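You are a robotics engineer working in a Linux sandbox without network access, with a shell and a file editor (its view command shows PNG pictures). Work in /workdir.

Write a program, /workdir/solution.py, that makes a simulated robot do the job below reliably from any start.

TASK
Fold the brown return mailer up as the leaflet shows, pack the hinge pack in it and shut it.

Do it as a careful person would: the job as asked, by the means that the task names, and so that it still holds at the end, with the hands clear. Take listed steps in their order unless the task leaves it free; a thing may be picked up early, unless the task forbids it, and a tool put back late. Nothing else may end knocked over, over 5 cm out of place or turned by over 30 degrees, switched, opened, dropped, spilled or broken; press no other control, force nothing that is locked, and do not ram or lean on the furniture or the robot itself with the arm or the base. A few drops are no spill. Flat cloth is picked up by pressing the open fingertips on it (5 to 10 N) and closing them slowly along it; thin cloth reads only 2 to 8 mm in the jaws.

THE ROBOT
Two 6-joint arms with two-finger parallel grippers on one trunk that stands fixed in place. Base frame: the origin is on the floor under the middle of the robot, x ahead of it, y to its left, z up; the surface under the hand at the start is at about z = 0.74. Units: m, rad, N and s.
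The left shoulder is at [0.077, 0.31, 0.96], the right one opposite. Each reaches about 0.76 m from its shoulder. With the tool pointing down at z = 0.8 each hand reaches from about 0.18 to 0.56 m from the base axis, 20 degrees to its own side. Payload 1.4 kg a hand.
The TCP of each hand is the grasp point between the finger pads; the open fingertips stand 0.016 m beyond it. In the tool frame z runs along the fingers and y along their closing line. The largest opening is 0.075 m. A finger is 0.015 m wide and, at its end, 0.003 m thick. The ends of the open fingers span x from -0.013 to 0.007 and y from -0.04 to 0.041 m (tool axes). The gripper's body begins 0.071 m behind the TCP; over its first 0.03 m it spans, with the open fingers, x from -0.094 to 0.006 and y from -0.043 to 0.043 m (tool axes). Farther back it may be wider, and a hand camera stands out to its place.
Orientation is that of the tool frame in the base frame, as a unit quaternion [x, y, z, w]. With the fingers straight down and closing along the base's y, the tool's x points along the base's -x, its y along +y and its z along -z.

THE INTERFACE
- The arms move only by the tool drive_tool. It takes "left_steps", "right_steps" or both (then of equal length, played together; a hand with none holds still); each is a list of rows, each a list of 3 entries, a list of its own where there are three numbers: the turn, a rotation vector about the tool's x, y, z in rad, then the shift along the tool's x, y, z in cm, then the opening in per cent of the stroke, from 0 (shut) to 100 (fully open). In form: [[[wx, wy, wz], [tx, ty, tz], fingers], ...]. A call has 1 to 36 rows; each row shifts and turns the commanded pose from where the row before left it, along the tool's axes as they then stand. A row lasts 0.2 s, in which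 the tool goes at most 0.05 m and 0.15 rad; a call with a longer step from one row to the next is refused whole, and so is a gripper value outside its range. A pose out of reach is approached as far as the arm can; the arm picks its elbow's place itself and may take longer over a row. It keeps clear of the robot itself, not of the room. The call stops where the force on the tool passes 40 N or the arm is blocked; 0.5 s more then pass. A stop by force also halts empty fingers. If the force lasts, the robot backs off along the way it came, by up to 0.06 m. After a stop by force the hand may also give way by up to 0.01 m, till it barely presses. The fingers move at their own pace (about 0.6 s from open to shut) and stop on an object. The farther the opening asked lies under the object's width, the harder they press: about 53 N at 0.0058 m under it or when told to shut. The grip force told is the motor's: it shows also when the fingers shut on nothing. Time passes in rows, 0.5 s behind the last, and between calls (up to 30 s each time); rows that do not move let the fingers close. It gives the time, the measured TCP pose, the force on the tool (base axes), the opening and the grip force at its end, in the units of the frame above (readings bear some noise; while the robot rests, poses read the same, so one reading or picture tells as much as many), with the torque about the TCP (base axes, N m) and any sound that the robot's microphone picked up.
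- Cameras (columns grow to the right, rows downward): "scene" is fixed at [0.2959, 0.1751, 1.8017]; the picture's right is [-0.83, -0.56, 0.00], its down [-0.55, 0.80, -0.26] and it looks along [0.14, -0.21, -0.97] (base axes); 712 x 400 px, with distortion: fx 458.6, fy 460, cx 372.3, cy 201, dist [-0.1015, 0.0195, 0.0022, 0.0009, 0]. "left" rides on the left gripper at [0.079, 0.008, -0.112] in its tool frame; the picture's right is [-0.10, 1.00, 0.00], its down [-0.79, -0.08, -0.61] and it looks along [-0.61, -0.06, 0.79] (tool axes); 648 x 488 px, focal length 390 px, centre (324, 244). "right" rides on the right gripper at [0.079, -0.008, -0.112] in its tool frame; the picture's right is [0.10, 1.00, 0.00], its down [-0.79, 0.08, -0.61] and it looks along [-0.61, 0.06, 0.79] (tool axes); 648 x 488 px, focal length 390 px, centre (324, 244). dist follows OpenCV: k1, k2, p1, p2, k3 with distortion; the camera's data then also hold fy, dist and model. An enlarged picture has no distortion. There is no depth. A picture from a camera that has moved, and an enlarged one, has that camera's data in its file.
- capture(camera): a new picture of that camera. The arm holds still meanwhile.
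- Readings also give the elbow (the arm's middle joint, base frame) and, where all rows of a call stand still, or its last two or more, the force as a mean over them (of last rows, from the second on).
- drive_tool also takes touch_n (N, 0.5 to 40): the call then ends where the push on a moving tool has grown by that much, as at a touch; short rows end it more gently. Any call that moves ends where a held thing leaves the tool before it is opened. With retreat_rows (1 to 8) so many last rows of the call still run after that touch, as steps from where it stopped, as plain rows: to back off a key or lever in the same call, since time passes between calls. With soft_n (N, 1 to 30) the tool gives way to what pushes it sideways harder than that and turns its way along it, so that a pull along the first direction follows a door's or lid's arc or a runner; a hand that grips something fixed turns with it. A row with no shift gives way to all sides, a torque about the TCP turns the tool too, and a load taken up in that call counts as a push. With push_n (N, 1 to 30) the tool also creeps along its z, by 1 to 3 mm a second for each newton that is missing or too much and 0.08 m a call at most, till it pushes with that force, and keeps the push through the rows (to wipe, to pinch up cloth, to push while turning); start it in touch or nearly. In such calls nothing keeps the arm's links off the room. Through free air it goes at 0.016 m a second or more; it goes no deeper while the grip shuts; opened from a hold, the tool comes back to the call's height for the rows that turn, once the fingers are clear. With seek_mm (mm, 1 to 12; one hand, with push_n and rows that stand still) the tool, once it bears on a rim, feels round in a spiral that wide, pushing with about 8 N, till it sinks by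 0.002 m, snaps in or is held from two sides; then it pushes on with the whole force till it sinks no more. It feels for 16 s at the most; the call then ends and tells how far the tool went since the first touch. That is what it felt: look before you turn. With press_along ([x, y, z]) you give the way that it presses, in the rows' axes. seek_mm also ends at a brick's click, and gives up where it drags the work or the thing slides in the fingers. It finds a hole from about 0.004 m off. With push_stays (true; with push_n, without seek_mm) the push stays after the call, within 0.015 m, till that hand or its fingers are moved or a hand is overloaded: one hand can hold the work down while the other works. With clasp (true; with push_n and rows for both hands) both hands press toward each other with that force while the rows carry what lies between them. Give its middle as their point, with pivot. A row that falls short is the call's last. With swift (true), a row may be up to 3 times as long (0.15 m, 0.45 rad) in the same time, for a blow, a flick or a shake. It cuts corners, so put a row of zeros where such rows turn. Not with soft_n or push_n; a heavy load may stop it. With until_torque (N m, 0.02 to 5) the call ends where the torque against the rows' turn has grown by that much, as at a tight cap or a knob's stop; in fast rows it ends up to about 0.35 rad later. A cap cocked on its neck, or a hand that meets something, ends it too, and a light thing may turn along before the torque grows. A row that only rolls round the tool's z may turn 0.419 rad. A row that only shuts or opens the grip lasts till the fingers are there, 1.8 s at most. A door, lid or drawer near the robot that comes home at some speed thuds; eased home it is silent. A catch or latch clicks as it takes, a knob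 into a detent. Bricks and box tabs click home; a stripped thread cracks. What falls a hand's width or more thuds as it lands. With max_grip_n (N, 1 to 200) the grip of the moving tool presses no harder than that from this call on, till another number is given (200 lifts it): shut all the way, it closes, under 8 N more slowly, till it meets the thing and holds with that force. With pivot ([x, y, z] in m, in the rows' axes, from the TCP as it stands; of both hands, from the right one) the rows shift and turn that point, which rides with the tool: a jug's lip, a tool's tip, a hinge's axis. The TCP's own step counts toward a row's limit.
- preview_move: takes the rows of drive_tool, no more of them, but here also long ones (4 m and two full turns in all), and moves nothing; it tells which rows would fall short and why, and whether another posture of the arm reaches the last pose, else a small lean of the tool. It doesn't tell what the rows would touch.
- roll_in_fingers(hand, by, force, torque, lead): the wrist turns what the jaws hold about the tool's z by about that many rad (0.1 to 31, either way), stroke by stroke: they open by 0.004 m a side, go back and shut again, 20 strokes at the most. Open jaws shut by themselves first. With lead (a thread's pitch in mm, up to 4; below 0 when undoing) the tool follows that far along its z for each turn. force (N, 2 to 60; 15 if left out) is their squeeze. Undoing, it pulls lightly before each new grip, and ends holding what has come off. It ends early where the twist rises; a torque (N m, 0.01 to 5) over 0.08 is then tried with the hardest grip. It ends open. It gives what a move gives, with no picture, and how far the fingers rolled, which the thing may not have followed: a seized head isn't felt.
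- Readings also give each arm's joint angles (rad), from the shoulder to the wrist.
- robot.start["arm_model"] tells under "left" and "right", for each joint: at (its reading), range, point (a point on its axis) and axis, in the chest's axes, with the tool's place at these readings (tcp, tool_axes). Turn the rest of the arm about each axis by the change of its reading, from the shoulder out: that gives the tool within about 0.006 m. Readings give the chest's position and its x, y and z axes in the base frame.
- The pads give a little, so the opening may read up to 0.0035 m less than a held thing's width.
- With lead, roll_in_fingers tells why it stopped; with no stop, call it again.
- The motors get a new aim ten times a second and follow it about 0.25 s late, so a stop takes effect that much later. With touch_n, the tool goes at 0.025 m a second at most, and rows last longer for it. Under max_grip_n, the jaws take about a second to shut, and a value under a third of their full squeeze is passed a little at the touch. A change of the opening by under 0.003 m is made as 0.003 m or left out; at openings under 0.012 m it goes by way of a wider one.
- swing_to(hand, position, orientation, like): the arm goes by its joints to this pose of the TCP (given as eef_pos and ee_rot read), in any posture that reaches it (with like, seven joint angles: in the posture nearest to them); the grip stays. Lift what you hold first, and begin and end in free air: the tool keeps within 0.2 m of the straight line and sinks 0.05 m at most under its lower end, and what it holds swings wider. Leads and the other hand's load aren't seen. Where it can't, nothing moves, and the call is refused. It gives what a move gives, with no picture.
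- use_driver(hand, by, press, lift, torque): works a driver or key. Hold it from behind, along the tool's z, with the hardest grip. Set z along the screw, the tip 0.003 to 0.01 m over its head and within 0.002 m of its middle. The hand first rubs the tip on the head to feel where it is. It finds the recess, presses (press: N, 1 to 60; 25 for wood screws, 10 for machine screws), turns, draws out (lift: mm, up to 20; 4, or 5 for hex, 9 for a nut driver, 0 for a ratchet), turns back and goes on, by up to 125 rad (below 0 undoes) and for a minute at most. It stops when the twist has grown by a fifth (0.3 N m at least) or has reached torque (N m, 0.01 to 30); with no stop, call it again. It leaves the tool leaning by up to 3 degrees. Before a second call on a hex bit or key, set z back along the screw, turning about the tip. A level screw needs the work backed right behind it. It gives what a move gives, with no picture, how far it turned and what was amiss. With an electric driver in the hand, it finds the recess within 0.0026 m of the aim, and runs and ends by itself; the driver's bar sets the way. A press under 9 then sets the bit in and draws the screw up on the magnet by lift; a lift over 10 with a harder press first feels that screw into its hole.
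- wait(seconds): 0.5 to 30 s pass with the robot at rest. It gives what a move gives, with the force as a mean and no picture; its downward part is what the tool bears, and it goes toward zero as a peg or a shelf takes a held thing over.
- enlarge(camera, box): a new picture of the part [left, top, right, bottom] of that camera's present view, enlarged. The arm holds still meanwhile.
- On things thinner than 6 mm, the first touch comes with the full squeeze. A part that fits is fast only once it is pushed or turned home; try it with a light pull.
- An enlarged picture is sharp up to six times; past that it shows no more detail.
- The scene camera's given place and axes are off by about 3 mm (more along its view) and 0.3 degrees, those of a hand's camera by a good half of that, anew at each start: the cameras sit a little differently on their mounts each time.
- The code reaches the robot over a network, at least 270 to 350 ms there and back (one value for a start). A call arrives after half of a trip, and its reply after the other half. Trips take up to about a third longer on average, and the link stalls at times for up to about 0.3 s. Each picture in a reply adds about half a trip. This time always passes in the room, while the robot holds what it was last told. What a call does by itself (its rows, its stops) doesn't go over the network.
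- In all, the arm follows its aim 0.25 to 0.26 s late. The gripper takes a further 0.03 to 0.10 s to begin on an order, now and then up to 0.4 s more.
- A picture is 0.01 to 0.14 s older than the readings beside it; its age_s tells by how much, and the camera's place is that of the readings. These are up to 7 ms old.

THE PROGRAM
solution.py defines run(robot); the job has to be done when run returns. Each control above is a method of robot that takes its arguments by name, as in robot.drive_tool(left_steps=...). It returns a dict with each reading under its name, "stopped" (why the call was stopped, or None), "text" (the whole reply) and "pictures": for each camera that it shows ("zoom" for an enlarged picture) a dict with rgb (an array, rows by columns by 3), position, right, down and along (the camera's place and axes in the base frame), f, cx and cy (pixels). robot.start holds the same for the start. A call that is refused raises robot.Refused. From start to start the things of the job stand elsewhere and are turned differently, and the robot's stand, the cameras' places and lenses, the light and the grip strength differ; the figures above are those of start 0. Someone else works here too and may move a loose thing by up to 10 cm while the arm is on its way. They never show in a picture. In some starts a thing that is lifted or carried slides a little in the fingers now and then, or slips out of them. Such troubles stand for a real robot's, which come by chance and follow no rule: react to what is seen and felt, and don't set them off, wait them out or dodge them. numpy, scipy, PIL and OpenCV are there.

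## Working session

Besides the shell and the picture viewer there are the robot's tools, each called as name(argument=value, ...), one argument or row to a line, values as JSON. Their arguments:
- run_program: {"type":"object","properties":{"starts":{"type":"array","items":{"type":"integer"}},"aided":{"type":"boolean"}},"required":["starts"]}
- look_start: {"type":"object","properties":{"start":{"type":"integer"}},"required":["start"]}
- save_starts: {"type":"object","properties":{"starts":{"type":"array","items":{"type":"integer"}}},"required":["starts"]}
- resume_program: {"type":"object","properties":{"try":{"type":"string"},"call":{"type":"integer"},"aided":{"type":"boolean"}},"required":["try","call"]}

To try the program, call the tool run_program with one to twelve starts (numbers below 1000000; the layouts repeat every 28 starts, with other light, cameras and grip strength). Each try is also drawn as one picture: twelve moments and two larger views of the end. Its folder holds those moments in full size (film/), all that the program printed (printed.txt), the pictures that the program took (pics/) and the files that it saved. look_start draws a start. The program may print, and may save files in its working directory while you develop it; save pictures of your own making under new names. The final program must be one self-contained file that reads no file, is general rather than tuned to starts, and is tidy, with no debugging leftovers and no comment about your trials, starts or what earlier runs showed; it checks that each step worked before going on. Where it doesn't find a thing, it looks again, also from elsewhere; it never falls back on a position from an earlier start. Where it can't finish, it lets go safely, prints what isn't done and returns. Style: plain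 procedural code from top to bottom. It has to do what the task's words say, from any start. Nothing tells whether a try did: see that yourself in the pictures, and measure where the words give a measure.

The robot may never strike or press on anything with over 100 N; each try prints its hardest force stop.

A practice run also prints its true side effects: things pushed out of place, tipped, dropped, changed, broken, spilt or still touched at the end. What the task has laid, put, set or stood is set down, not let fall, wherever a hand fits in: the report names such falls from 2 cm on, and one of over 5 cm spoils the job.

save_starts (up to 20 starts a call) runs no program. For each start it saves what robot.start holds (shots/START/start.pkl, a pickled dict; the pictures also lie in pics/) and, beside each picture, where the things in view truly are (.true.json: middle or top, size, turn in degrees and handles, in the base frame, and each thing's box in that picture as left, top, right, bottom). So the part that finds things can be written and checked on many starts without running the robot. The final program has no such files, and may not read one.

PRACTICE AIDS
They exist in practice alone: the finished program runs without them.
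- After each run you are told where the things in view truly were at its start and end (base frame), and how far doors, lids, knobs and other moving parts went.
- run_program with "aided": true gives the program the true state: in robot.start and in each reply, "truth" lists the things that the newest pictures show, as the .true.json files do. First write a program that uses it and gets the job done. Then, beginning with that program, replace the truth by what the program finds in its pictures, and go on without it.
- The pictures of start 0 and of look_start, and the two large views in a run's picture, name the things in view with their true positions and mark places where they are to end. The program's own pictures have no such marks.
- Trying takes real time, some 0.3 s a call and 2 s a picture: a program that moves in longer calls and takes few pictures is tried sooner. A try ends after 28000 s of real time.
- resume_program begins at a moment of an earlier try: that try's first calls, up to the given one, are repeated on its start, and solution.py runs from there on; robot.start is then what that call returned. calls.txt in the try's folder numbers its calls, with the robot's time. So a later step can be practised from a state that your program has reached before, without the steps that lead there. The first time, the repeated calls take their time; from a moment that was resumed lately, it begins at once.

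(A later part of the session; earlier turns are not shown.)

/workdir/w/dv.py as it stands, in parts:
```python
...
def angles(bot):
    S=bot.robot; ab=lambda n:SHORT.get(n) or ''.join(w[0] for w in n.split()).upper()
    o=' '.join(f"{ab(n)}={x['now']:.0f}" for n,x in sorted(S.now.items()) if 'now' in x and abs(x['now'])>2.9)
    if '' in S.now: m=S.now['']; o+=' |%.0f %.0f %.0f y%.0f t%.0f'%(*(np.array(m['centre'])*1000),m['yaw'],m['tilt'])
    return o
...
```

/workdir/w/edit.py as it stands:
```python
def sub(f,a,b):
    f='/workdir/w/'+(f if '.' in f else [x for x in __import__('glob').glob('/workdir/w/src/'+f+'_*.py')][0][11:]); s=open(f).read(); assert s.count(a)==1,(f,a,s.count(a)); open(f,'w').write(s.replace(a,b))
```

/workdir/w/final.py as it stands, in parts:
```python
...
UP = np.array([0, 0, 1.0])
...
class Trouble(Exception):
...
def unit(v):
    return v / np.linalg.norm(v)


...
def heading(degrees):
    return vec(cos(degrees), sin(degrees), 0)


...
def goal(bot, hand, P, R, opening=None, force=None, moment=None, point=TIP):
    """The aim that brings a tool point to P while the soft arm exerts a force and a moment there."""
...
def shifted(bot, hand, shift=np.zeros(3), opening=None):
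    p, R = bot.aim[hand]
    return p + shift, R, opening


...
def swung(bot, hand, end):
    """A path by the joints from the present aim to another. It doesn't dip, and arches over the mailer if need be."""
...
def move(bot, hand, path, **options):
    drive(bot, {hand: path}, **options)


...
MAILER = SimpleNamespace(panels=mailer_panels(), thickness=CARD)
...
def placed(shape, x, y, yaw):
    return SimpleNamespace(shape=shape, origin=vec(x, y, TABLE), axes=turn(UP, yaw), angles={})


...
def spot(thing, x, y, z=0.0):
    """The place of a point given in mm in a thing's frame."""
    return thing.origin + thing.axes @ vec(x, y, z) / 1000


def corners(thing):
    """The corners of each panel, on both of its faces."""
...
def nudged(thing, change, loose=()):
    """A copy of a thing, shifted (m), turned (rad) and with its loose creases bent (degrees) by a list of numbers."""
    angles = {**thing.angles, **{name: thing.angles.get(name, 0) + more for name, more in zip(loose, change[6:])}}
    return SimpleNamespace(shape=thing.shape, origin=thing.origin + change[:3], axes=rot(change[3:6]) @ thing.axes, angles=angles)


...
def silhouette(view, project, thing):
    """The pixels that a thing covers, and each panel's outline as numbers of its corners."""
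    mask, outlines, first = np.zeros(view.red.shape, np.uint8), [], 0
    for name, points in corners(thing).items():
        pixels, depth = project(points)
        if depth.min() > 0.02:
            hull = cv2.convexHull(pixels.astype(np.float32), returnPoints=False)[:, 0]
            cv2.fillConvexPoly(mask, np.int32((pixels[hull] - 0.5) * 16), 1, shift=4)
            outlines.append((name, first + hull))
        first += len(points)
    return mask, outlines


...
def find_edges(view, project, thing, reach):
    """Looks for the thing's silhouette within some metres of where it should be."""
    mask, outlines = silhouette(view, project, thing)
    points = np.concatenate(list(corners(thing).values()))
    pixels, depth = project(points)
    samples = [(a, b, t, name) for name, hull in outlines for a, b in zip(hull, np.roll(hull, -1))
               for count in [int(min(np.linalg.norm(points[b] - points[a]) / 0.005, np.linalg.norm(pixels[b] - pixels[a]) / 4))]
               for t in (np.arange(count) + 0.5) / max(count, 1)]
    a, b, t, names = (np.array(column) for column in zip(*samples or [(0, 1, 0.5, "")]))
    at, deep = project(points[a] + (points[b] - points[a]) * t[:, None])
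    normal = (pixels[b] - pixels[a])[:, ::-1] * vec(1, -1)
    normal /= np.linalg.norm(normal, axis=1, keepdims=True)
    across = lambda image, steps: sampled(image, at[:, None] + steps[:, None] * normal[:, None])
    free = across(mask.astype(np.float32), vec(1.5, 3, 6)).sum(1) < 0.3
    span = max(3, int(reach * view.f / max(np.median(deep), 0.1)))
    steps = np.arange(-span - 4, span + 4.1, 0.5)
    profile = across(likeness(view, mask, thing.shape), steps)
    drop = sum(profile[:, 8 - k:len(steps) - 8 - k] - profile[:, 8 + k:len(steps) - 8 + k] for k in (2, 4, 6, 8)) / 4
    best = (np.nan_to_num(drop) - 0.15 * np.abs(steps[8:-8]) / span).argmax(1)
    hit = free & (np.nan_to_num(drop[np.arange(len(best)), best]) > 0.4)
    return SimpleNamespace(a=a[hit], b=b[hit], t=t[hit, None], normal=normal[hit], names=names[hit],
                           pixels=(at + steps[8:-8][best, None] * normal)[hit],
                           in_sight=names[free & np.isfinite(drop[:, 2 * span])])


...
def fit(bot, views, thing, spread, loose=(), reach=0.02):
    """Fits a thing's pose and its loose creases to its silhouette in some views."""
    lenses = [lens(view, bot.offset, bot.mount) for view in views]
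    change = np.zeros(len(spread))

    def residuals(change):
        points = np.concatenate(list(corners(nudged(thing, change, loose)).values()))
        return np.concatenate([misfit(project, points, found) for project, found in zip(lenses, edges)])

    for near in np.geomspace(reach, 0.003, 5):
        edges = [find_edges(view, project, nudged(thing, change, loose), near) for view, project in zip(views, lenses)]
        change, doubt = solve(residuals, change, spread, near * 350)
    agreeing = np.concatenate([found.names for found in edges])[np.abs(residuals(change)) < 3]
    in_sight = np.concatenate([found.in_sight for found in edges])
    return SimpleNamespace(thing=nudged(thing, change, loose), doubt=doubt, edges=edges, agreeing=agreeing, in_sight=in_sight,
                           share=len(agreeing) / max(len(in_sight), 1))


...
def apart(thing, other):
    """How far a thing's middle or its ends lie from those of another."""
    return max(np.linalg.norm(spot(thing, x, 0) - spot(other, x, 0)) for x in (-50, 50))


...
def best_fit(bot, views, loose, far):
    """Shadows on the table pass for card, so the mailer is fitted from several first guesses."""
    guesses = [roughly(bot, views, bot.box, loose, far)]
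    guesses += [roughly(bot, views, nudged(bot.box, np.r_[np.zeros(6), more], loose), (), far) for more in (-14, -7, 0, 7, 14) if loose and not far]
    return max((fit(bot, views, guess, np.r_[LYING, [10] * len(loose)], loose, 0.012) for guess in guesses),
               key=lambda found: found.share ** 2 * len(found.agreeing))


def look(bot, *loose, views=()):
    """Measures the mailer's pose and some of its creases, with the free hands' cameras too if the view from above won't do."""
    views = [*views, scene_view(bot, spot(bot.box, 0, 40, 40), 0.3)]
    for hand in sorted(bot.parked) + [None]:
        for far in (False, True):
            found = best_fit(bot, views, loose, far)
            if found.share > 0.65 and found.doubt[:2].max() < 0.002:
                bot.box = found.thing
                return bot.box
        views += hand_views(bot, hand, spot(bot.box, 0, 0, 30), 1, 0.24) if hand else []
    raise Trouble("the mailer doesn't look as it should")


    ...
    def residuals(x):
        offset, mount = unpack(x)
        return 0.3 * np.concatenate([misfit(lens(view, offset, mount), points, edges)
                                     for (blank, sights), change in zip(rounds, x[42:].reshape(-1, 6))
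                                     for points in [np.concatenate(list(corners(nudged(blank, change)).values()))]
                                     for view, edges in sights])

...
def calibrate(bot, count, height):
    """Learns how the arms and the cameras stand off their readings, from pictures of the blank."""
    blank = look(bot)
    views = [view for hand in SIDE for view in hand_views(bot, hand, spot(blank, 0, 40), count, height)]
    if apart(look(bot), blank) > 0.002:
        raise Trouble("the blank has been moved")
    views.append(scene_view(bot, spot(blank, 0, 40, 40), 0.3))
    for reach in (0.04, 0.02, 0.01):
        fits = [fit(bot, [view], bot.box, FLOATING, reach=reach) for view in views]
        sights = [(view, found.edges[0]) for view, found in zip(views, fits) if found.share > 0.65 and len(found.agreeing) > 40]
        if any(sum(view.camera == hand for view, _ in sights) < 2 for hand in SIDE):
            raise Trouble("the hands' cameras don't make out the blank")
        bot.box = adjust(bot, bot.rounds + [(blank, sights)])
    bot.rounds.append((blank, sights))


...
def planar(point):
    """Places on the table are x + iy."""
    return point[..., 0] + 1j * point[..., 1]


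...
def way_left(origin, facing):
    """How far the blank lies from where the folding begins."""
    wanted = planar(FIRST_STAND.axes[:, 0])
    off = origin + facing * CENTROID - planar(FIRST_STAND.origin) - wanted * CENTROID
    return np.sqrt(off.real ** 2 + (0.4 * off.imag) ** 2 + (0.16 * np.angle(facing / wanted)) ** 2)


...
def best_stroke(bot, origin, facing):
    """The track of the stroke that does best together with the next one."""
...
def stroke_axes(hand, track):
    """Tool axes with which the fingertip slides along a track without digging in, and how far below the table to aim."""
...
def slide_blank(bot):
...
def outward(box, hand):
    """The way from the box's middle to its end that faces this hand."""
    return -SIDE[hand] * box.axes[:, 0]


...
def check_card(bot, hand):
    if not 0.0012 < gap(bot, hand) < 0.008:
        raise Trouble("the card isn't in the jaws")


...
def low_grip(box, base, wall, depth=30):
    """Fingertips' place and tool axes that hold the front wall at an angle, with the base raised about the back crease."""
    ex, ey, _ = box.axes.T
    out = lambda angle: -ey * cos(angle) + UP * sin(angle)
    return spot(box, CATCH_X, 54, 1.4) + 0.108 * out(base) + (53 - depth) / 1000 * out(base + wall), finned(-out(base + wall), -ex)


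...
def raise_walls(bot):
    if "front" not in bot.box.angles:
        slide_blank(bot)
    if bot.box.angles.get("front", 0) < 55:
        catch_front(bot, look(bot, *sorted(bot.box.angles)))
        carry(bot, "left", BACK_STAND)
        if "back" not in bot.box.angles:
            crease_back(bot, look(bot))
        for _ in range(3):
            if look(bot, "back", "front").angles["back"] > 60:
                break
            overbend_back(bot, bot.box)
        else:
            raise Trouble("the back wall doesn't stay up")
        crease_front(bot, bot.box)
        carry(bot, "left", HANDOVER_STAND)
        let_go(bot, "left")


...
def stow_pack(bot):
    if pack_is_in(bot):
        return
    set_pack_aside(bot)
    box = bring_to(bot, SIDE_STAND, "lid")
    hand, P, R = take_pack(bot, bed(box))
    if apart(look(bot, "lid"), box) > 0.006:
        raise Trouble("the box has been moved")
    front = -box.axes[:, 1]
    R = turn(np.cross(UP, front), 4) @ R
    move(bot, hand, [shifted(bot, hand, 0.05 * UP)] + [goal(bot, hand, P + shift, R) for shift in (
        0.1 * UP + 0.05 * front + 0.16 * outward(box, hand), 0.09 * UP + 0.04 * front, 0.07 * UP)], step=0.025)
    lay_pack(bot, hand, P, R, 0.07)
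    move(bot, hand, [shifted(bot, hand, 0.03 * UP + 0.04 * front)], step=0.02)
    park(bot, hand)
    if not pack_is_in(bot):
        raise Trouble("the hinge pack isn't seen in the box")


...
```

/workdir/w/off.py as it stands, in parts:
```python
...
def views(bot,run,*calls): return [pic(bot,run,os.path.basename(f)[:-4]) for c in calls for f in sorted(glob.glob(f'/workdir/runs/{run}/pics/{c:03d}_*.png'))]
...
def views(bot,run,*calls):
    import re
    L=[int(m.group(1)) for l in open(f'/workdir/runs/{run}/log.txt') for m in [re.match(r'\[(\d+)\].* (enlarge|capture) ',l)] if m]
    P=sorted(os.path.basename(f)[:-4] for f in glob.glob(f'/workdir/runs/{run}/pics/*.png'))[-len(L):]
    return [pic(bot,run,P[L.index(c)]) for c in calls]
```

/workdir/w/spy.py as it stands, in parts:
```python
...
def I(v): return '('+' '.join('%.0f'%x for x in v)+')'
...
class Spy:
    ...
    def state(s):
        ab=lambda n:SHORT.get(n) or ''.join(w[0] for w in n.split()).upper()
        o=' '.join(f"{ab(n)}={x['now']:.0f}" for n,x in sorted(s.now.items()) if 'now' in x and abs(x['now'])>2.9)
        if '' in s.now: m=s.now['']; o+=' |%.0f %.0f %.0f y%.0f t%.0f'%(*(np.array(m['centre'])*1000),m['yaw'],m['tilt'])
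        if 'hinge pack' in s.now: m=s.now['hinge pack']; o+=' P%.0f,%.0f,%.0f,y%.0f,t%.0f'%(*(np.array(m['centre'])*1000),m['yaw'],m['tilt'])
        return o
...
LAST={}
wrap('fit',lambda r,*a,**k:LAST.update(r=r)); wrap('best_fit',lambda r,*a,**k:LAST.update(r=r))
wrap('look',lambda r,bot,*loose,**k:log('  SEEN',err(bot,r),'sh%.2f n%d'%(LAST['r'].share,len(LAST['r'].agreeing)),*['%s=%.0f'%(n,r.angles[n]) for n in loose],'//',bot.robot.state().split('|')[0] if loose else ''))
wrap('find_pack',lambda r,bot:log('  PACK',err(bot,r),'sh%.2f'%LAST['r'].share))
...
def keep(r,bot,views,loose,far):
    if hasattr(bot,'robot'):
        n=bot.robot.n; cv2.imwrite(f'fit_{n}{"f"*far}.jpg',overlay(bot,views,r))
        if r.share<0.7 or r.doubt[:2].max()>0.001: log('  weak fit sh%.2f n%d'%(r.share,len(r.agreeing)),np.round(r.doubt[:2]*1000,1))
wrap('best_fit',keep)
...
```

View /workdir/w/a.jpg

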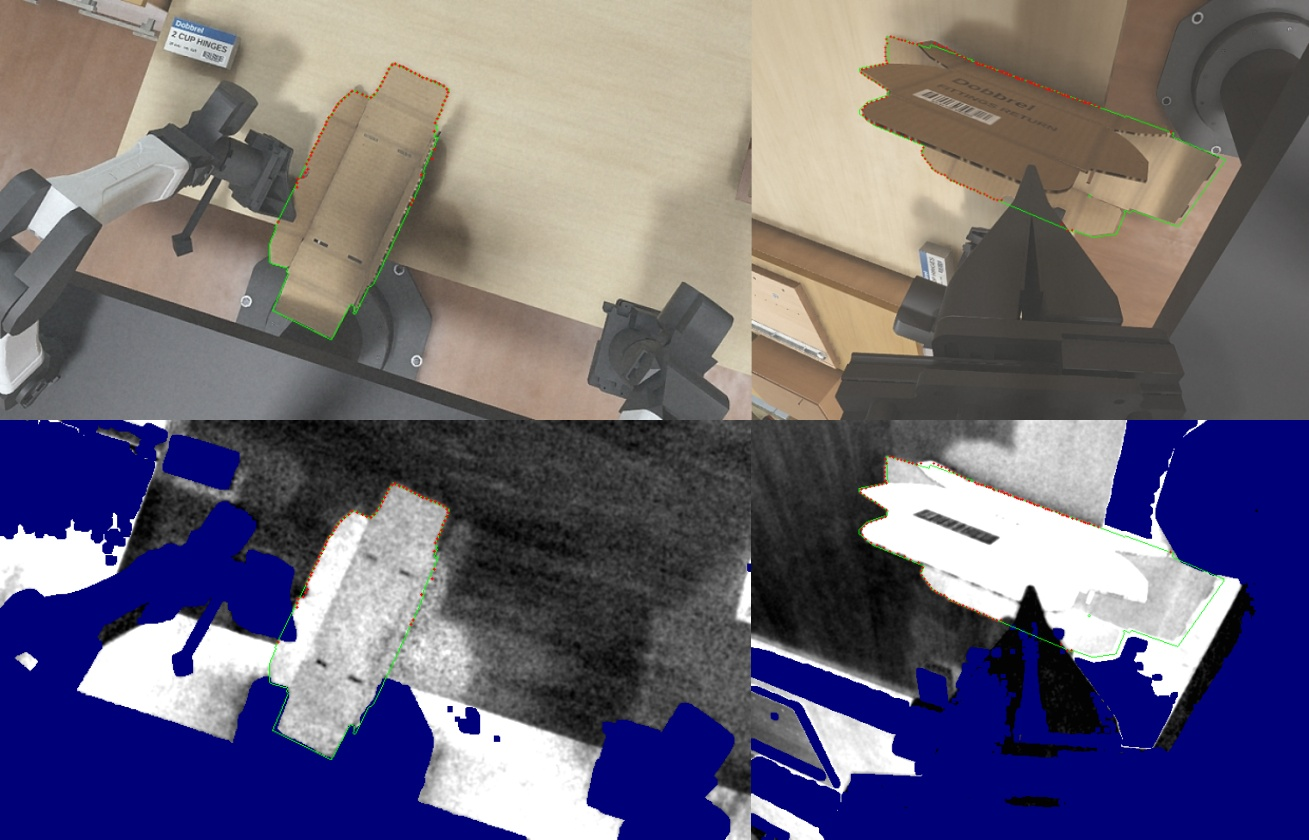

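```bash
cd /workdir/w; grep -n 'in_sight\|agreeing' src/*.py | cut -c1-60; python3 - <<'E'
from edit import sub
sub('b','''    samples = [(a, b, t, name) for name, hull in outlines for a, b in zip(hull, np.roll(hull, -1))''','''    samples = [(a, b, t) for hull in outlines for a, b in zip(hull, np.roll(hull, -1))''')
sub('b','''    a, b, t, names = (np.array(column) for column in zip(*samples or [(0, 1, 0.5, "")]))''','''    a, b, t = (np.array(column) for column in zip(*samples or [(0, 1, 0.5)]))''')
sub('b','''    return SimpleNamespace(a=a[hit], b=b[hit], t=t[hit, None], normal=normal[hit], names=names[hit],
                           pixels=(at + steps[8:-8][best, None] * normal)[hit],
                           in_sight=names[free & np.isfinite(drop[:, 2 * span])])''','''    in_sight = free & np.isfinite(drop[:, 2 * span])
    veiled = in_sight & ~hit & (profile[:, 2 * span + 8:].min(1) > 0.5)
    return SimpleNamespace(a=a[hit], b=b[hit], t=t[hit, None], normal=normal[hit], pixels=(at + steps[8:-8][best, None] * normal)[hit],
                           expected=in_sight.sum() - 0.6 * veiled.sum())''')
sub('b','''    """Looks for the thing's silhouette within some metres of where it should be."""''','''    """Looks for the thing's silhouette within some metres of where it should be; shadows and the floor may veil it."""''')
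sub('b','''    agreeing = np.concatenate([found.names for found in edges])[np.abs(residuals(change)) < 3]
    in_sight = np.concatenate([found.in_sight for found in edges])
    return SimpleNamespace(thing=nudged(thing, change, loose), doubt=doubt, edges=edges, agreeing=agreeing, in_sight=in_sight,
                           share=len(agreeing) / max(len(in_sight), 1))''','''    agreeing = (np.abs(residuals(change)) < 3).sum()
    return SimpleNamespace(thing=nudged(thing, change, loose), doubt=doubt, edges=edges, agreeing=agreeing,
                           share=agreeing / max(sum(found.expected for found in edges), 1))''')
sub('b','outlines.append((name, first + hull))','outlines.append(first + hull)')
sub('b','    for name, points in corners(thing).items():\n        pixels, depth','    for points in corners(thing).values():\n        pixels, depth')
sub('c','found.share ** 2 * len(found.agreeing)','found.share ** 2 * found.agreeing')
sub('c','if found.share > 0.65 and found.doubt[:2].max() < 0.002:','if found.share > 0.7 and found.doubt[:2].max() < 0.002:')
sub('c','found.share > 0.65 and len(found.agreeing) > 40','found.share > 0.7 and found.agreeing > 40')
sub('f','''    move(bot, hand, [shifted(bot, hand, 0.05 * UP)] + [goal(bot, hand, P + shift, R) for shift in (
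        0.1 * UP + 0.05 * front + 0.16 * outward(box, hand), 0.09 * UP + 0.04 * front, 0.07 * UP)], step=0.025)
''','''    out = outward(box, "left")
    move(bot, hand, [shifted(bot, hand, 0.065 * UP)])
    move(bot, hand, swung(bot, hand, goal(bot, hand, P + 0.11 * UP + 0.22 * out - 0.05 * front, R)) + [goal(bot, hand, P + shift, R) for shift in (
        0.1 * UP + 0.04 * front + 0.19 * out, 0.085 * UP + 0.04 * front + 0.1 * out, 0.08 * UP + 0.03 * front, 0.07 * UP)], step=0.025)
''')
import re
s=open('spy.py').read().replace('len(r.agreeing)','r.agreeing').replace("len(LAST['r'].agreeing)","LAST['r'].agreeing").replace('r.share<0.7 or','r.share<0.76 or'); open('spy.py','w').write(s)
E
./mk; python3 - <<'E'
from off import *
bot=state('079_start35',2)
for c in ((186,),(186,188),(202,),(202,204)):
  V=views(bot,'079_start35',*c)
  bot.box=placed(MAILER,0.39,-0.028,171); bot.box.angles=dict(front=38,back=80)
  r=F.best_fit(bot,V,('back','front'),False); print('%.2f'%r.share,r.agreeing,I(r.thing.origin*1000),I(r.thing.angles.values()),I(r.doubt[:2]*1e4))
E
cd ..; grep -E 'SEEN|CAL|weak' runs/079_start41/log.txt | cut -c1-200 | head -24
```

```text
src/b_see.py:162:                           in_sight=names[f
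src/b_see.py:194:    agreeing = np.concatenate([found.names 
src/b_see.py:195:    in_sight = np.concatenate([found.in_sig
src/b_see.py:196:    return SimpleNamespace(thing=nudged(thi
src/b_see.py:197:                           share=len(agreei
src/c_find.py:50:               key=lambda found: found.shar
src/c_find.py:95:        sights = [(view, found.edges[0]) fo
0.87 72 (387 -38 740) (39 87) (11 24)
0.71 193 (385 -37 740) (40 85) (7 4)
0.68 71 (387 -36 740) (31 94) (10 12)
0.62 172 (389 -37 740) (34 80) (11 4)
  SEEN at 425 -102 y122 err 1.5 -8.3 y-0.3 sh0.89 n172 // 
  SEEN at 424 -102 y122 err 1.5 -8.4 y-0.3 sh0.89 n171 // 
  CAL 12 at 426 -102 y121 err 0.0 0.0 y0.0 (4 6 -3 -23 5 29 -5 -0 3 -1 -2 -1) (-3 -3 -2 10 23 -15 4 0 0 -1 1 -0) (0 -0 1 -1 -0 -0) (-1 -2 -2 1 -1 0) (0 0 0 0 -0 -1)
  SEEN at 426 -102 y122 err -0.2 0.3 y0.6 sh0.87 n168 // 
  SEEN at 454 -48 y152 err -0.3 1.2 y0.9 sh0.96 n207 // 
  SEEN at 404 -170 y176 err 1.5 1.3 y1.2 sh0.96 n178 // 
  SEEN at 405 -169 y176 err 1.6 1.4 y1.2 sh0.96 n177 // 
  SEEN at 404 -170 y176 err 1.2 1.3 y1.2 sh0.97 n175 // 
  SEEN at 404 -170 y176 err 1.2 1.3 y1.2 sh0.96 n175 // 
  SEEN at 404 -170 y176 err 1.2 1.3 y1.2 sh0.96 n177 // 
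  SEEN at 404 -170 y176 err 1.6 1.2 y1.1 sh0.96 n176 // 
  SEEN at 403 -170 y176 err 1.4 1.2 y1.2 sh0.96 n174 // 
  SEEN at 403 -170 y176 err 1.4 1.2 y1.1 sh0.96 n174 // 
  SEEN at 403 -170 y176 err 1.3 1.1 y1.1 sh0.96 n174 // 
  SEEN at 403 -170 y176 err 1.2 1.2 y1.1 sh0.95 n173 // 
  SEEN at 403 -170 y176 err 1.2 1.3 y1.2 sh0.95 n173 // 
  SEEN at 403 -170 y176 err 1.2 1.1 y1.1 sh0.95 n174 // 
  SEEN at 403 -170 y176 err 1.2 1.1 y1.2 sh0.95 n174 // 
  SEEN at 403 -170 y176 err 1.1 1.1 y1.1 sh0.96 n174 // 
  SEEN at 403 -170 y176 err 1.1 1.1 y1.1 sh0.96 n174 // 
  SEEN at 403 -170 y176 err 1.0 1.2 y1.1 sh0.96 n174 // 
  SEEN at 403 -170 y176 err 1.1 1.1 y1.1 sh0.96 n174 // 
  SEEN at 403 -170 y176 err 1.1 1.0 y1.1 sh0.95 n173 // 
  SEEN at 402 -170 y176 err 1.3 0.8 y1.2 sh0.93 n168 // 
```

```bash
cd /workdir; w/S 079_start41 48 90 's/ P[56].*//' | grep -E 'slide_blank' | cut -c1-100 | head -16; grep -E 'SEEN' runs/079_start41/log.txt | tail -1 | cut -c1-50;  grep -E 'RIM|PACK' runs/079_start41/log.txt | head -4
```

```text
[71] slide_blank r(-186 70 14) f(1 -1 -1) c3 g0  |423 -94 y122
[72] slide_blank r(-185 70 4) f(-1 -3 -5) c5 g0  |423 -94 y122
[73] slide_blank r(-162 -94 4) f(-2 -14 -6) c9 g0  |450 -42 742 y151
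[74] slide_blank r(-162 -90 58) f(-4 -18 4) c3 g0  |450 -40 742 y152
[79] slide_blank l(68 -126 15) f(-13 -0 -1) c7 g0  |450 -40 742 y152
[80] slide_blank l(69 -127 -1) f(-13 0 -1) c2 g0  |450 -40 742 y152
[81] slide_blank l(99 58 0) f(-2 3 -3) c7 g0  |401 -162 742 y176
[82] slide_blank l(100 56 56) f(-10 4 3) c3 g0  |401 -163 742 y176
[87] slide_blank r(-228 30 14) f(6 1 -1) c10 g0  |401 -163 742 y176
[88] slide_blank r(-229 30 5) f(6 1 -3) c12 g0  |401 -163 742 y176
[89] slide_blank r(-215 23 6) f(5 -1 -1) c5 g0  |401 -163 742 y176
[90] slide_blank r(-213 24 60) f(-2 -1 2) c2 g0  |401 -163 742 y176
  SEEN at 401 -170 y176 err 1.6 1.7 y1.2 sh0.92 n1
  PACK at 637 84 y92 err -1.6 4.9 y1.1 sh0.55
  RIM [ 0.25 -0.57  0.34]
  PACK at 637 84 y92 err -1.6 4.9 y1.1 sh0.54
  PACK at 557 70 y126 err -1.1 4.0 y1.4 sh0.66
```

```bash
cd /workdir/w; python3 - <<'E'
from edit import sub
sub('d','''def slide_blank(bot):
    for _ in range(20):
        box = look(bot)
        origin, facing = planar(box.origin), planar(box.axes[:, 0])
        if way_left(origin, facing) < 0.012:
            return
        track = best_stroke(bot, origin, facing)
        hand = min(SIDE, key=lambda hand: np.abs(track - planar(SHOULDER[hand])).max())
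        R, depth = stroke_axes(hand, track)
''','''def slide_blank(bot):
    """Pushes the blank to its place stroke by stroke; after strokes that did little, the next goes deeper and farther."""
    before, more = None, 0
    for _ in range(20):
        box = look(bot)
        origin, facing = planar(box.origin), planar(box.axes[:, 0])
        if way_left(origin, facing) < 0.012:
            return
        before, more = box, min(more + 0.003, 0.009) if before and apart(box, before) < 0.003 else 0
        track = best_stroke(bot, origin, facing)
        track[-1] += 1.5 * more * unit(track[-1] - track[1])
        hand = min(SIDE, key=lambda hand: np.abs(track - planar(SHOULDER[hand])).max())
        R, depth = stroke_axes(hand, track)
        depth += more
''')
sub('e','''def overbend_back(bot, box):
    """The right hand pushes the back wall far over, so that it will stand nearly upright."""
    ex, ey, _ = box.axes.T
    P, R = low_grip(box, 0, 42)
    hinge, away = spot(box, CATCH_X, -54, 1.4), heading(-90)
    move(bot, "left", [goal(bot, "left", hinge, R, force=-8 * UP + 3 * ey, moment=-0.2 * ex, point=TIP + R.T @ (hinge - P))], step=0.01)
''','''def hold_flat(bot, box):
    """The left hand holds the base down by the front wall."""
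    ex, ey, _ = box.axes.T
    (P, R), hinge = low_grip(box, 0, 42), spot(box, CATCH_X, -54, 1.4)
    move(bot, "left", [goal(bot, "left", hinge, R, force=-8 * UP + 3 * ey, moment=-0.2 * ex, point=TIP + R.T @ (hinge - P))], step=0.01)
    check_card(bot, "left")
    box.angles["front"] = 38


def overbend_back(bot, box):
    """The right hand pushes the back wall far over, so that it will stand nearly upright."""
    (ex, ey, _), away = box.axes.T, heading(-90)
''')
sub('e','''    box.angles.update(back=80, front=38)
''','''    box.angles["back"] = 80
''')
sub('e','''        for _ in range(3):
            if look(bot, "back", "front").angles["back"] > 60:''','''        hold_flat(bot, bot.box)
        for _ in range(3):
            if look(bot, "back", "front").angles["back"] > 60:''')
E
cd ..;  w/S 079_start44 175 230 's/ P5.*,t0//' | grep -vE 'trace|raise_edge|park|hand_views|slip' | cut -c1-125 | sed -n '/crease_back/,$p' | head -16 | tail -11
```

```text
[186] crease_back l(72 -72 17) f(-4 -2 -3) c7 g3 B=46 F=27 |385 -26 742 y169 t1
  weak fit sh0.74 n115 [1.  1.4]
  SEEN at 390 -26 y168 err 2.5 -0.0 y-1.1 sh0.74 n115 back=46 front=29 // B=46 F=27 
[188] overbend_back l(71 -68 19) f(5 3 -6) c7 g3 B=46 F=39 |382 -35 y168
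[189] come_to l(72 -68 19) f(4 3 -6) c7 g3 r(-5 102 21) f(1 3 4) c4 g0 B=47 F=39 |382 -35 y168
[207] overbend_back l(71 -69 19) f(2 3 -7) c8 g3 r(2 24 26) f(-3 -8 -13) c14 g0 B=149 F=39 LBE=-30 RBE=-30 |382 -35 y169
[208] overbend_back l(72 -69 19) f(2 3 -7) c7 g3 r(-0 67 38) f(4 -0 -0) c3 g0 F=39 LBE=-14 RBE=-14 |382 -35 y169
[209] withdraw l(72 -68 19) f(2 3 -7) c8 g3 r(-9 117 66) f(2 0 2) c4 g0 F=39 LBE=-14 RBE=-14 |382 -35 y169
  weak fit sh0.66 n76 [1.1 2.3]
  weak fit sh0.18 n28 [5.8 3.3]
  weak fit sh0.61 n197 [0.6 0.4]
```

```bash
cd /workdir/w; python3 - <<'E'
from edit import sub
sub('e','''    box.angles["back"] = 80
''','''    box.angles.update({"back": 80, "left back ear": -10, "right back ear": -10})
''')
sub('e','look(bot, *sorted(bot.box.angles))','look(bot, *sorted(bot.box.angles.keys() & {"back", "front"}))')
sub('b','(np.abs(residuals(change)) < 3).sum()','(np.abs(residuals(change)) < 4).sum()')
sub('c','if found.share > 0.7 and found.doubt','if found.share > (0.7 if len(views) == 1 else 0.62) and found.doubt')
E
cd ..; w/sol "tries=4"; cd w; python3 - <<'E'
from off import *
for run,cs in (('079_start35',((186,),(186,188),(202,204))),('079_start44',((212,),(212,214)))):
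 bot=state(run,2)
 for c in cs:
  V=views(bot,run,*c)
  bot.box=placed(MAILER,0.39,-0.028,170); bot.box.angles={'front':38,'back':80,"left back ear": -10, "right back ear": -10}
  r=F.best_fit(bot,V,('back','front'),False); print('%.2f'%r.share,r.agreeing,I(r.thing.origin*1000),I(r.thing.angles.values()),I(r.doubt[:2]*1e4))
E
```

```text
0.85 72 (387 -38 740) (39 87 -10 -10) (10 24)
0.76 199 (386 -37 740) (40 85 -10 -10) (6 4)
0.68 190 (390 -37 740) (34 80 -10 -10) (11 4)
0.86 80 (386 -35 740) (40 88 -10 -10) (11 23)
0.76 210 (385 -34 740) (42 87 -10 -10) (6 4)
```

run_program(
  starts=[64,63,69,72],
  aided=true,
)

```text
start 64: the program ran to its end; ended at 807 s after 353 calls; force stops 0; side effects: none; picture: runs/080_start64/film.png
truly, at the start (base frame, m): brown return mailer middle [0.399, -0.235, 0.741], turned -112.0 degrees; hinge pack middle [0.533, 0.016, 0.753], turned -88.0 degrees; brown return mailer inside top [0.403, -0.237, 0.743], turned -112.0 degrees; brown return mailer right front ear middle [0.283, -0.311, 0.741], turned to -0.0 degrees (shut 90.0, open 0.0); brown return mailer right outer wall middle [0.354, -0.346, 0.741], turned to -0.0 degrees (shut 90.0, open 0.0); brown return mailer right wall top middle [0.343, -0.374, 0.741], turned to 0.0 degrees (shut 90.0, open 0.0); brown return mailer right inner wall middle [0.332, -0.401, 0.741], turned to 0.0 degrees (shut 90.0, open 0.0); brown return mailer front wall middle [0.325, -0.205, 0.741], turned to -0.0 degrees (shut 90.0, open 0.0); brown return mailer right back ear middle [0.43, -0.37, 0.741], turned to 0.0 degrees (shut 90.0, open 0.0); brown return mailer back wall middle [0.474, -0.266, 0.741], turned to -0.0 degrees (shut 90.0, open 0.0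); brown return mailer right lid wing middle [0.51, -0.389, 0.741], turned to 0.0 degrees (shut 90.0, open 0.0); brown return mailer left front ear middle [0.368, -0.1, 0.741], turned to -0.0 degrees (shut 90.0, open 0.0); brown return mailer left outer wall middle [0.444, -0.124, 0.741], turned to -0.0 degrees (shut 90.0, open 0.0); brown return mailer lid middle [0.547, -0.295, 0.741], turned to -0.0 degrees (shut 90.0, open 0.0); brown return mailer left back ear middle [0.515, -0.16, 0.741], turned to 0.0 degrees (shut 90.0, open 0.0); brown return mailer left wall top middle [0.455, -0.096, 0.741], turned to 0.0 degrees (shut 90.0, open 0.0)
truly, at the end (base frame, m): brown return mailer middle [0.413, -0.147, 0.741], turned -91.0 degrees; hinge pack middle [0.63, 0.176, 0.753], turned -31.0 degrees; brown return mailer inside top [0.417, -0.147, 0.743], turned -91.0 degrees; brown return mailer right front ear middle [0.343, -0.259, 0.762], turned to 0.0 degrees (shut 90.0, open 0.0); brown return mailer front wall middle [0.344, -0.146, 0.763], turned to 53.6 degrees (shut 90.0, open 0.0); brown return mailer right outer wall middle [0.412, -0.267, 0.742], turned to 0.3 degrees (shut 90.0, open 0.0); brown return mailer right wall top middle [0.412, -0.296, 0.742], turned to 0.9 degrees (shut 90.0, open 0.0); brown return mailer right back ear middle [0.474, -0.261, 0.765], turned to -0.7 degrees (shut 90.0, open 0.0); brown return mailer back wall middle [0.475, -0.147, 0.767], turned to 72.9 degrees (shut 90.0, open 0.0); brown return mailer right inner wall middle [0.411, -0.326, 0.743], turned to 0.9 degrees (shut 90.0, open 0.0); brown return mailer left front ear middle [0.364, -0.056, 0.776], turned to 89.9 degrees (shut 90.0, open 0.0); brown return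 mailer right lid wing middle [0.497, -0.249, 0.843], turned to 0.6 degrees (shut 90.0, open 0.0); brown return mailer lid middle [0.498, -0.148, 0.842], turned to -0.1 degrees (shut 90.0, open 0.0); brown return mailer left inner wall middle [0.415, -0.043, 0.8], turned to 69.4 degrees (shut 90.0, open 0.0); brown return mailer left back ear middle [0.453, -0.054, 0.772], turned to 83.1 degrees (shut 90.0, open 0.0); brown return mailer left outer wall middle [0.415, -0.036, 0.762], turned to 50.8 degrees (shut 90.0, open 0.0)
truly, parts that move: brown return mailer right front ear turns from 90 (shut) to 0 (open) degrees: -0 at the start, -0 to -0 on the way, 0 at the end; brown return mailer right outer wall turns from 90 (shut) to 0 (open) degrees: -0 at the start, -1.7 to 1.9 on the way, 0.3 at the end; brown return mailer right wall top turns from 90 (shut) to 0 (open) degrees: 0 at the start, -6.9 to 1.2 on the way, 0.9 at the end; brown return mailer right inner wall turns from 90 (shut) to 0 (open) degrees: 0 at the start, -6.3 to 1.3 on the way, 0.9 at the end; brown return mailer front wall turns from 90 (shut) to 0 (open) degrees: -0 at the start, -0 to 114.3 on the way, 53.6 at the end; brown return mailer right back ear turns from 90 (shut) to 0 (open) degrees: 0 at the start, -5.2 to 0.9 on the way, -0.7 at the end; brown return mailer back wall turns from 90 (shut) to 0 (open) degrees: -0 at the start, -0 to 138.1 on the way, 72.9 at the end; brown return mailer right lid wing turns from 90 (shut) to 0 (open) degrees: 0 at the start, 0 to 0.8 on the way, 0.6 at the end
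TROUBLE 3 the side wall's tabs don't click
TROUBLE 3 the mailer doesn't look as it should
TROUBLE 3 the mailer doesn't look as it should
TROUBLE 3 the card isn't in the jaws

start 63: the program ran to its end; ended at 734 s after 315 calls; force stops 0; side effects: mailer left inner is still touched; picture: runs/080_start63/film.png
truly, at the start (base frame, m): brown return mailer middle [0.491, -0.164, 0.741], turned -172.0 degrees; hinge pack middle [0.663, 0.141, 0.753], turned -90.0 degrees; brown return mailer inside top [0.491, -0.168, 0.743], turned -172.0 degrees; brown return mailer right inner wall middle [0.313, -0.187, 0.741], turned to -0.0 degrees (shut 90.0, open 0.0); brown return mailer right wall top middle [0.342, -0.183, 0.741], turned to -0.0 degrees (shut 90.0, open 0.0); brown return mailer right outer wall middle [0.372, -0.179, 0.741], turned to -0.0 degrees (shut 90.0, open 0.0); brown return mailer right back ear middle [0.389, -0.257, 0.741], turned to 0.0 degrees (shut 90.0, open 0.0); brown return mailer right front ear middle [0.368, -0.1, 0.741], turned to -0.0 degrees (shut 90.0, open 0.0); brown return mailer right lid wing middle [0.411, -0.336, 0.741], turned to 0.0 degrees (shut 90.0, open 0.0); brown return mailer back wall middle [0.501, -0.244, 0.741], turned to -0.0 degrees (shut 90.0, open 0.0); brown return mailer lid middle [0.511, -0.322, 0.741], turned to -0.0 degrees (shut 90.0, open 0.0); brown return mailer front wall middle [0.48, -0.084, 0.741], turned to 0.0 degrees (shut 90.0, open 0.0); brown return mailer tuck flap middle [0.521, -0.396, 0.741], turned to -0.0 degrees (shut 90.0, open 0.0); brown return mailer left back ear middle [0.613, -0.227, 0.741], turned to 0.0 degrees (shut 90.0, open 0.0);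 brown return mailer left outer wall middle [0.61, -0.148, 0.741], turned to -0.0 degrees (shut 90.0, open 0.0); brown return mailer left lid wing middle [0.612, -0.31, 0.741], turned to 0.0 degrees (shut 90.0, open 0.0)
truly, at the end (base frame, m): brown return mailer middle [0.382, -0.058, 0.741], turned -98.0 degrees; hinge pack middle [0.528, 0.272, 0.753], turned -90.0 degrees; brown return mailer inside top [0.386, -0.059, 0.743], turned -98.0 degrees; brown return mailer left front ear middle [0.36, 0.037, 0.771], turned to 88.3 degrees (shut 90.0, open 0.0); brown return mailer left wall top middle [0.396, 0.036, 0.797], turned to 52.4 degrees (shut 90.0, open 0.0); brown return mailer left inner wall middle [0.393, 0.013, 0.783], turned to 79.6 degrees (shut 90.0, open 0.0); brown return mailer left outer wall middle [0.396, 0.036, 0.768], turned to 85.6 degrees (shut 90.0, open 0.0); brown return mailer left back ear middle [0.43, 0.026, 0.77], turned to 88.5 degrees (shut 90.0, open 0.0); brown return mailer front wall middle [0.324, -0.049, 0.767], turned to 79.2 degrees (shut 90.0, open 0.0); brown return mailer left lid wing middle [0.466, 0.032, 0.847], turned to 1.3 degrees (shut 90.0, open 0.0); brown return mailer back wall middle [0.44, -0.067, 0.768], turned to 80.7 degrees (shut 90.0, open 0.0); brown return mailer lid middle [0.452, -0.069, 0.846], turned to 0.6 degrees (shut 90.0, open 0.0); brown return mailer tuck flap middle [0.463, -0.07, 0.92], turned to -0.0 degrees (shut 90.0, open 0.0); brown return mailer right lid wing middle [0.437, -0.169, 0.847], turned to 0.0 degrees (shut 90.0, open 0.0); brown return mailer right front ear middle [0.307, -0.162, 0.766], turned to -1.4 degrees (shut 90.0, open 0.0); brown return mailer right outer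 wall middle [0.364, -0.177, 0.742], turned to 0.1 degrees (shut 90.0, open 0.0)
truly, parts that move: brown return mailer right inner wall turns from 90 (shut) to 0 (open) degrees: -0 at the start, -0 to -0 on the way, 0 at the end; brown return mailer right wall top turns from 90 (shut) to 0 (open) degrees: -0 at the start, -0 to -0 on the way, -0 at the end; brown return mailer right outer wall turns from 90 (shut) to 0 (open) degrees: -0 at the start, -0.6 to 0.7 on the way, 0.1 at the end; brown return mailer right back ear turns from 90 (shut) to 0 (open) degrees: 0 at the start, -11 to 0 on the way, -0.5 at the end; brown return mailer right front ear turns from 90 (shut) to 0 (open) degrees: -0 at the start, -1.5 to -0 on the way, -1.4 at the end; brown return mailer right lid wing turns from 90 (shut) to 0 (open) degrees: 0 at the start, 0 to 0 on the way, 0 at the end; brown return mailer back wall turns from 90 (shut) to 0 (open) degrees: -0 at the start, -0 to 141.4 on the way, 80.7 at the end; brown return mailer lid turns from 90 (shut) to 0 (open) degrees: -0 at the start, -0.2 to 4.1 on the way, 0.6 at the end
TROUBLE 3 the side wall's tabs don't click
TROUBLE 3 the mailer doesn't look as it should
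TROUBLE 3 a move was cut short
TROUBLE 3 a move was cut short

start 69: the program ran to its end; ended at 684 s after 319 calls; force stops 0; side effects: none; picture: runs/080_start69/film.png
truly, at the start (base frame, m): brown return mailer middle [0.423, -0.094, 0.741], turned 122.0 degrees; hinge pack middle [0.632, 0.091, 0.753], turned -88.0 degrees; brown return mailer inside top [0.42, -0.096, 0.743], turned 122.0 degrees; brown return mailer right inner wall middle [0.329, 0.058, 0.741], turned to 0.0 degrees (shut 90.0, open 0.0); brown return mailer right wall top middle [0.344, 0.033, 0.741], turned to 0.0 degrees (shut 90.0, open 0.0); brown return mailer right outer wall middle [0.36, 0.008, 0.741], turned to -0.0 degrees (shut 90.0, open 0.0); brown return mailer lid middle [0.287, -0.178, 0.741], turned to -0.0 degrees (shut 90.0, open 0.0); brown return mailer right front ear middle [0.431, 0.044, 0.741], turned to -0.0 degrees (shut 90.0, open 0.0); brown return mailer right back ear middle [0.296, -0.04, 0.741], turned to 0.0 degrees (shut 90.0, open 0.0); brown return mailer tuck flap middle [0.223, -0.218, 0.741], turned to -0.0 degrees (shut 90.0, open 0.0); brown return mailer back wall middle [0.354, -0.137, 0.741], turned to -0.0 degrees (shut 90.0, open 0.0); brown return mailer right lid wing middle [0.233, -0.093, 0.741], turned to 0.0 degrees (shut 90.0, open 0.0); brown return mailer left lid wing middle [0.34, -0.265, 0.741], turned to 0.0 degrees (shut 90.0, open 0.0); brown return mailer left back ear middle [0.415, -0.232, 0.741], turned to 0.0 degrees (shut 90.0, open 0.0); brown return mailer left outer wall middle [0.486, -0.196, 0.741], turned to -0.0 degrees (shut 90.0, open 0.0); brown return mailer front wall middle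 [0.491, -0.052, 0.741], turned to 0.0 degrees (shut 90.0, open 0.0)
truly, at the end (base frame, m): brown return mailer middle [0.384, -0.058, 0.741], turned -84.0 degrees; hinge pack middle [0.536, 0.277, 0.753], turned -90.0 degrees; brown return mailer inside top [0.388, -0.058, 0.743], turned -84.0 degrees; brown return mailer left front ear middle [0.344, 0.029, 0.767], turned to 89.5 degrees (shut 90.0, open 0.0); brown return mailer left inner wall middle [0.376, 0.028, 0.77], turned to 101.8 degrees (shut 90.0, open 0.0); brown return mailer left outer wall middle [0.375, 0.035, 0.768], turned to 89.6 degrees (shut 90.0, open 0.0); brown return mailer left wall top middle [0.375, 0.032, 0.795], turned to 77.3 degrees (shut 90.0, open 0.0); brown return mailer left back ear middle [0.406, 0.035, 0.767], turned to 89.5 degrees (shut 90.0, open 0.0); brown return mailer front wall middle [0.33, -0.064, 0.768], turned to 88.4 degrees (shut 90.0, open 0.0); brown return mailer back wall middle [0.439, -0.052, 0.768], turned to 88.1 degrees (shut 90.0, open 0.0); brown return mailer left lid wing middle [0.431, 0.048, 0.848], turned to 1.3 degrees (shut 90.0, open 0.0); brown return mailer lid middle [0.441, -0.052, 0.847], turned to 0.1 degrees (shut 90.0, open 0.0); brown return mailer tuck flap middle [0.444, -0.052, 0.922], turned to -0.0 degrees (shut 90.0, open 0.0); brown return mailer right front ear middle [0.341, -0.176, 0.767], turned to 0.1 degrees (shut 90.0, open 0.0); brown return mailer right outer wall middle [0.396, -0.177, 0.742], turned to 0.4 degrees (shut 90.0, open 0.0); brown return mailer right back ear middle [0.45, -0.165, 0.767], turned to -0.5 degrees (shut 90.0, open 0.0)
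truly, parts that move: brown return mailer right inner wall turns from 90 (shut) to 0 (open) degrees: 0 at the start, 0 to 0 on the way, -0 at the end; brown return mailer right wall top turns from 90 (shut) to 0 (open) degrees: 0 at the start, 0 to 0 on the way, -0 at the end; brown return mailer right outer wall turns from 90 (shut) to 0 (open) degrees: -0 at the start, -0 to 2.2 on the way, 0.4 at the end; brown return mailer lid turns from 90 (shut) to 0 (open) degrees: -0 at the start, -0.1 to 4.3 on the way, 0.1 at the end; brown return mailer right front ear turns from 90 (shut) to 0 (open) degrees: -0 at the start, -0 to 0.1 on the way, 0.1 at the end; brown return mailer right back ear turns from 90 (shut) to 0 (open) degrees: 0 at the start, -12.8 to 1.1 on the way, -0.5 at the end; brown return mailer tuck flap turns from 90 (shut) to 0 (open) degrees: -0 at the start, -0 to -0 on the way, -0 at the end; brown return mailer back wall turns from 90 (shut) to 0 (open) degrees: -0 at the start, -0 to 142.2 on the way, 88.1 at the end
TROUBLE 4 the card isn't in the jaws
TROUBLE 4 the card isn't in the jaws
TROUBLE 4 the card isn't in the jaws
TROUBLE 4 the card isn't in the jaws

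start 72: the program ran to its end; ended at 1469 s after 725 calls; force stops 0; side effects: none; picture: runs/080_start72/film.png
truly, at the start (base frame, m): brown return mailer middle [0.462, -0.174, 0.741], turned -57.0 degrees; hinge pack middle [0.677, 0.081, 0.753], turned -88.0 degrees; brown return mailer inside top [0.465, -0.172, 0.743], turned -57.0 degrees; brown return mailer front wall middle [0.394, -0.218, 0.741], turned to 0.0 degrees (shut 90.0, open 0.0); brown return mailer left front ear middle [0.333, -0.122, 0.741], turned to -0.0 degrees (shut 90.0, open 0.0); brown return mailer left outer wall middle [0.396, -0.074, 0.741], turned to -0.0 degrees (shut 90.0, open 0.0); brown return mailer left wall top middle [0.38, -0.049, 0.741], turned to 0.0 degrees (shut 90.0, open 0.0); brown return mailer right front ear middle [0.457, -0.313, 0.741], turned to -0.0 degrees (shut 90.0, open 0.0); brown return mailer left inner wall middle [0.364, -0.024, 0.741], turned to 0.0 degrees (shut 90.0, open 0.0); brown return mailer right outer wall middle [0.527, -0.275, 0.741], turned to -0.0 degrees (shut 90.0, open 0.0); brown return mailer back wall middle [0.529, -0.13, 0.741], turned to -0.0 degrees (shut 90.0, open 0.0); brown return mailer left back ear middle [0.466, -0.036, 0.741], turned to 0.0 degrees (shut 90.0, open 0.0); brown return mailer right wall top middle [0.543, -0.3, 0.741], turned to 0.0 degrees (shut 90.0, open 0.0); brown return mailer right inner wall middle [0.559, -0.324, 0.741], turned to 0.0 degrees (shut 90.0, open 0.0); brown return mailer right back ear middle [0.59, -0.226, 0.741], turned to 0.0 degrees (shut 90.0, open 0.0); brown return mailer lid middle [0.595, -0.087, 0.741], turned to -0.0 degrees (shut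 90.0, open 0.0)
truly, at the end (base frame, m): brown return mailer middle [0.408, 0.004, 0.741], turned -86.0 degrees; hinge pack middle [0.41, -0.003, 0.756], turned -85.0 degrees; brown return mailer inside top [0.412, 0.004, 0.743], turned -86.0 degrees; brown return mailer left inner wall middle [0.402, 0.09, 0.77], turned to 102.3 degrees (shut 90.0, open 0.0); brown return mailer left outer wall middle [0.402, 0.097, 0.768], turned to 89.6 degrees (shut 90.0, open 0.0); brown return mailer left wall top middle [0.402, 0.094, 0.795], turned to 76.7 degrees (shut 90.0, open 0.0); brown return mailer front wall middle [0.354, 0.001, 0.768], turned to 89.1 degrees (shut 90.0, open 0.0); brown return mailer back wall middle [0.462, 0.008, 0.768], turned to 89.8 degrees (shut 90.0, open 0.0); brown return mailer left lid wing middle [0.456, 0.109, 0.848], turned to 1.1 degrees (shut 90.0, open 0.0); brown return mailer lid middle [0.463, 0.008, 0.847], turned to -0.7 degrees (shut 90.0, open 0.0); brown return mailer right inner wall middle [0.414, -0.082, 0.77], turned to 100.1 degrees (shut 90.0, open 0.0); brown return mailer right wall top middle [0.414, -0.086, 0.795], turned to 79.0 degrees (shut 90.0, open 0.0); brown return mailer right outer wall middle [0.414, -0.089, 0.768], turned to 89.6 degrees (shut 90.0, open 0.0); brown return mailer right lid wing middle [0.449, -0.077, 0.848], turned to 83.8 degrees (shut 90.0, open 0.0); brown return mailer tuck flap middle [0.464, 0.008, 0.922], turned to 0.8 degrees (shut 90.0, open 0.0)
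truly, parts that move: brown return mailer front wall turns from 90 (shut) to 0 (open) degrees: 0 at the start, 0 to 111.6 on the way, 89.1 at the end; brown return mailer left front ear turns from 90 (shut) to 0 (open) degrees: -0 at the start, -0 to 167.7 on the way, 89.5 at the end; brown return mailer left outer wall turns from 90 (shut) to 0 (open) degrees: -0 at the start, -0.2 to 90.7 on the way, 89.6 at the end; brown return mailer left wall top turns from 90 (shut) to 0 (open) degrees: 0 at the start, 0 to 79.7 on the way, 76.7 at the end; brown return mailer right front ear turns from 90 (shut) to 0 (open) degrees: -0 at the start, -0 to 168 on the way, 89.5 at the end; brown return mailer left inner wall turns from 90 (shut) to 0 (open) degrees: 0 at the start, 0 to 109.2 on the way, 102.3 at the end; brown return mailer right outer wall turns from 90 (shut) to 0 (open) degrees: -0 at the start, -0.5 to 90.5 on the way, 89.6 at the end; brown return mailer back wall turns from 90 (shut) to 0 (open) degrees: -0 at the start, -0 to 141.5 on the way, 89.8 at the end
TROUBLE 1 the blank doesn't come to its place
TROUBLE 2 the mailer doesn't look as it should
TROUBLE 2 the mailer doesn't look as it should
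TROUBLE 7 the card isn't in the jaws
TROUBLE 7 the card isn't in the jaws
TROUBLE 7 the card isn't in the jaws
TROUBLE 7 the card isn't in the jaws
```

```bash
cd /workdir; w/T "080*"
```

```text
# 080_start63 0@0 1@41 2@130 3@206 
T: the side wall's tabs don't click @ close_end seat_tabs
[298] withdraw<let_go l(-100 -35 40) f(30 9 11) c2 g48 r(58 -61 23) f(-1 1 -14) c13 g2 B=83 F=90 |391 -61 742 y-91 t0 !! left hand out of reach, approached as far as the arm can: row 4 (row 4: the arm would meet the other arm; sho
[299] let_go<clear_hands l(-100 -35 40) f(0 0 0) c2 g48 r(58 -61 23) f(-0 0 0) c12 g2 B=83 F=90 |391 -61 742 y-91 t0 !! right hand out of reach, approached as far as the arm can: row 1 (row 1: the arm would meet the other arm; sho
T: the mailer doesn't look as it should @ close_end bring_to look
[302] withdraw<let_go l(-101 -35 41) f(81 31 23) c2 g73 r(58 -61 23) f(-0 -0 0) c14 g2 B=83 F=90 |391 -61 741 y-91 t0 !! left hand out of reach, approached as far as the arm can: row 2 (row 2: the arm would meet the other arm; sho
[303] let_go<clear_hands l(-98 -36 41) f(-0 1 0) c2 g73 r(69 -77 5) f(1 -6 12) c2 g27 B=82 F=81 |388 -59 741 y-92 t0 !! the right forearm leant on something, up to 5 N
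[308] hand_views<look l(-93 -34 43) f(1 2 -1) c2 g73 r(121 -76 235) f(-17 -10 5) c1 g0 B=81 F=80 |382 -59 741 y-98 t0 !! right hand out of reach, approached as far as the arm can: row 15 (row 15: the arm would meet the other arm; 
T: a was cut short @ close_end bring_to look hand_views
[309] let_go<clear_hands l(-90 -33 45) f(-6 -3 -1) c1 g73 r(121 -76 235) f(0 -0 -0) c1 g0 B=81 F=80 |382 -59 741 y-98 t0 !! left hand out of reach, approached as far as the arm can: row 1 (row 1: the arm would meet the other arm; 
[315] hand_views<look l(-89 -32 46) f(-1 -0 -0) c1 g72 r(123 -74 238) f(-15 -13 2) c3 g0 B=81 F=79 |382 -58 741 y-98 t0 !! right hand out of reach, approached as far as the arm can: row 15 (row 15: the arm would meet the other arm
# 080_start64 0@0 1@39 2@123 3@188 
T: the side wall's tabs don't click @ close_end seat_tabs
T: the mailer doesn't look as it should @ close_end look
T: the mailer doesn't look as it should @ close_end look
T: the card isn't in the jaws @ close_end hold_by_front take_front pinch check_card
# 080_start69 0@0 1@38 2@127 3@194 4@291 
T: the card isn't in the jaws @ close_end bring_to take_front pinch check_card
T: the card isn't in the jaws @ close_end bring_to take_front pinch check_card
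T: the card isn't in the jaws @ close_end bring_to take_front pinch check_card
T: the card isn't in the jaws @ close_end bring_to take_front pinch check_card
# 080_start72 0@0 1@41 2@336 3@434 4@528 5@624 6@653 7@691 
T: the blank doesn't come to its place @ make_ready slide_blank
T: the mailer doesn't look as it should @ raise_walls look
T: the mailer doesn't look as it should @ raise_walls look
[615] park<let_go l(-405 -125 181) f(-1 3 0) c1 g33 r(75 -6 16) f(-0 3 -3) c1 g25 B=88 F=90 |411 4 742 y-89 t0 !! stopped in row 12 (right hand): the held thing left the tool
T: the card isn't in the jaws @ fold_wing bring_to take_front pinch check_card
T: the card isn't in the jaws @ fold_wing bring_to take_front pinch check_card
T: the card isn't in the jaws @ fold_wing bring_to take_front pinch check_card
T: the card isn't in the jaws @ fold_wing bring_to take_front pinch check_card
```

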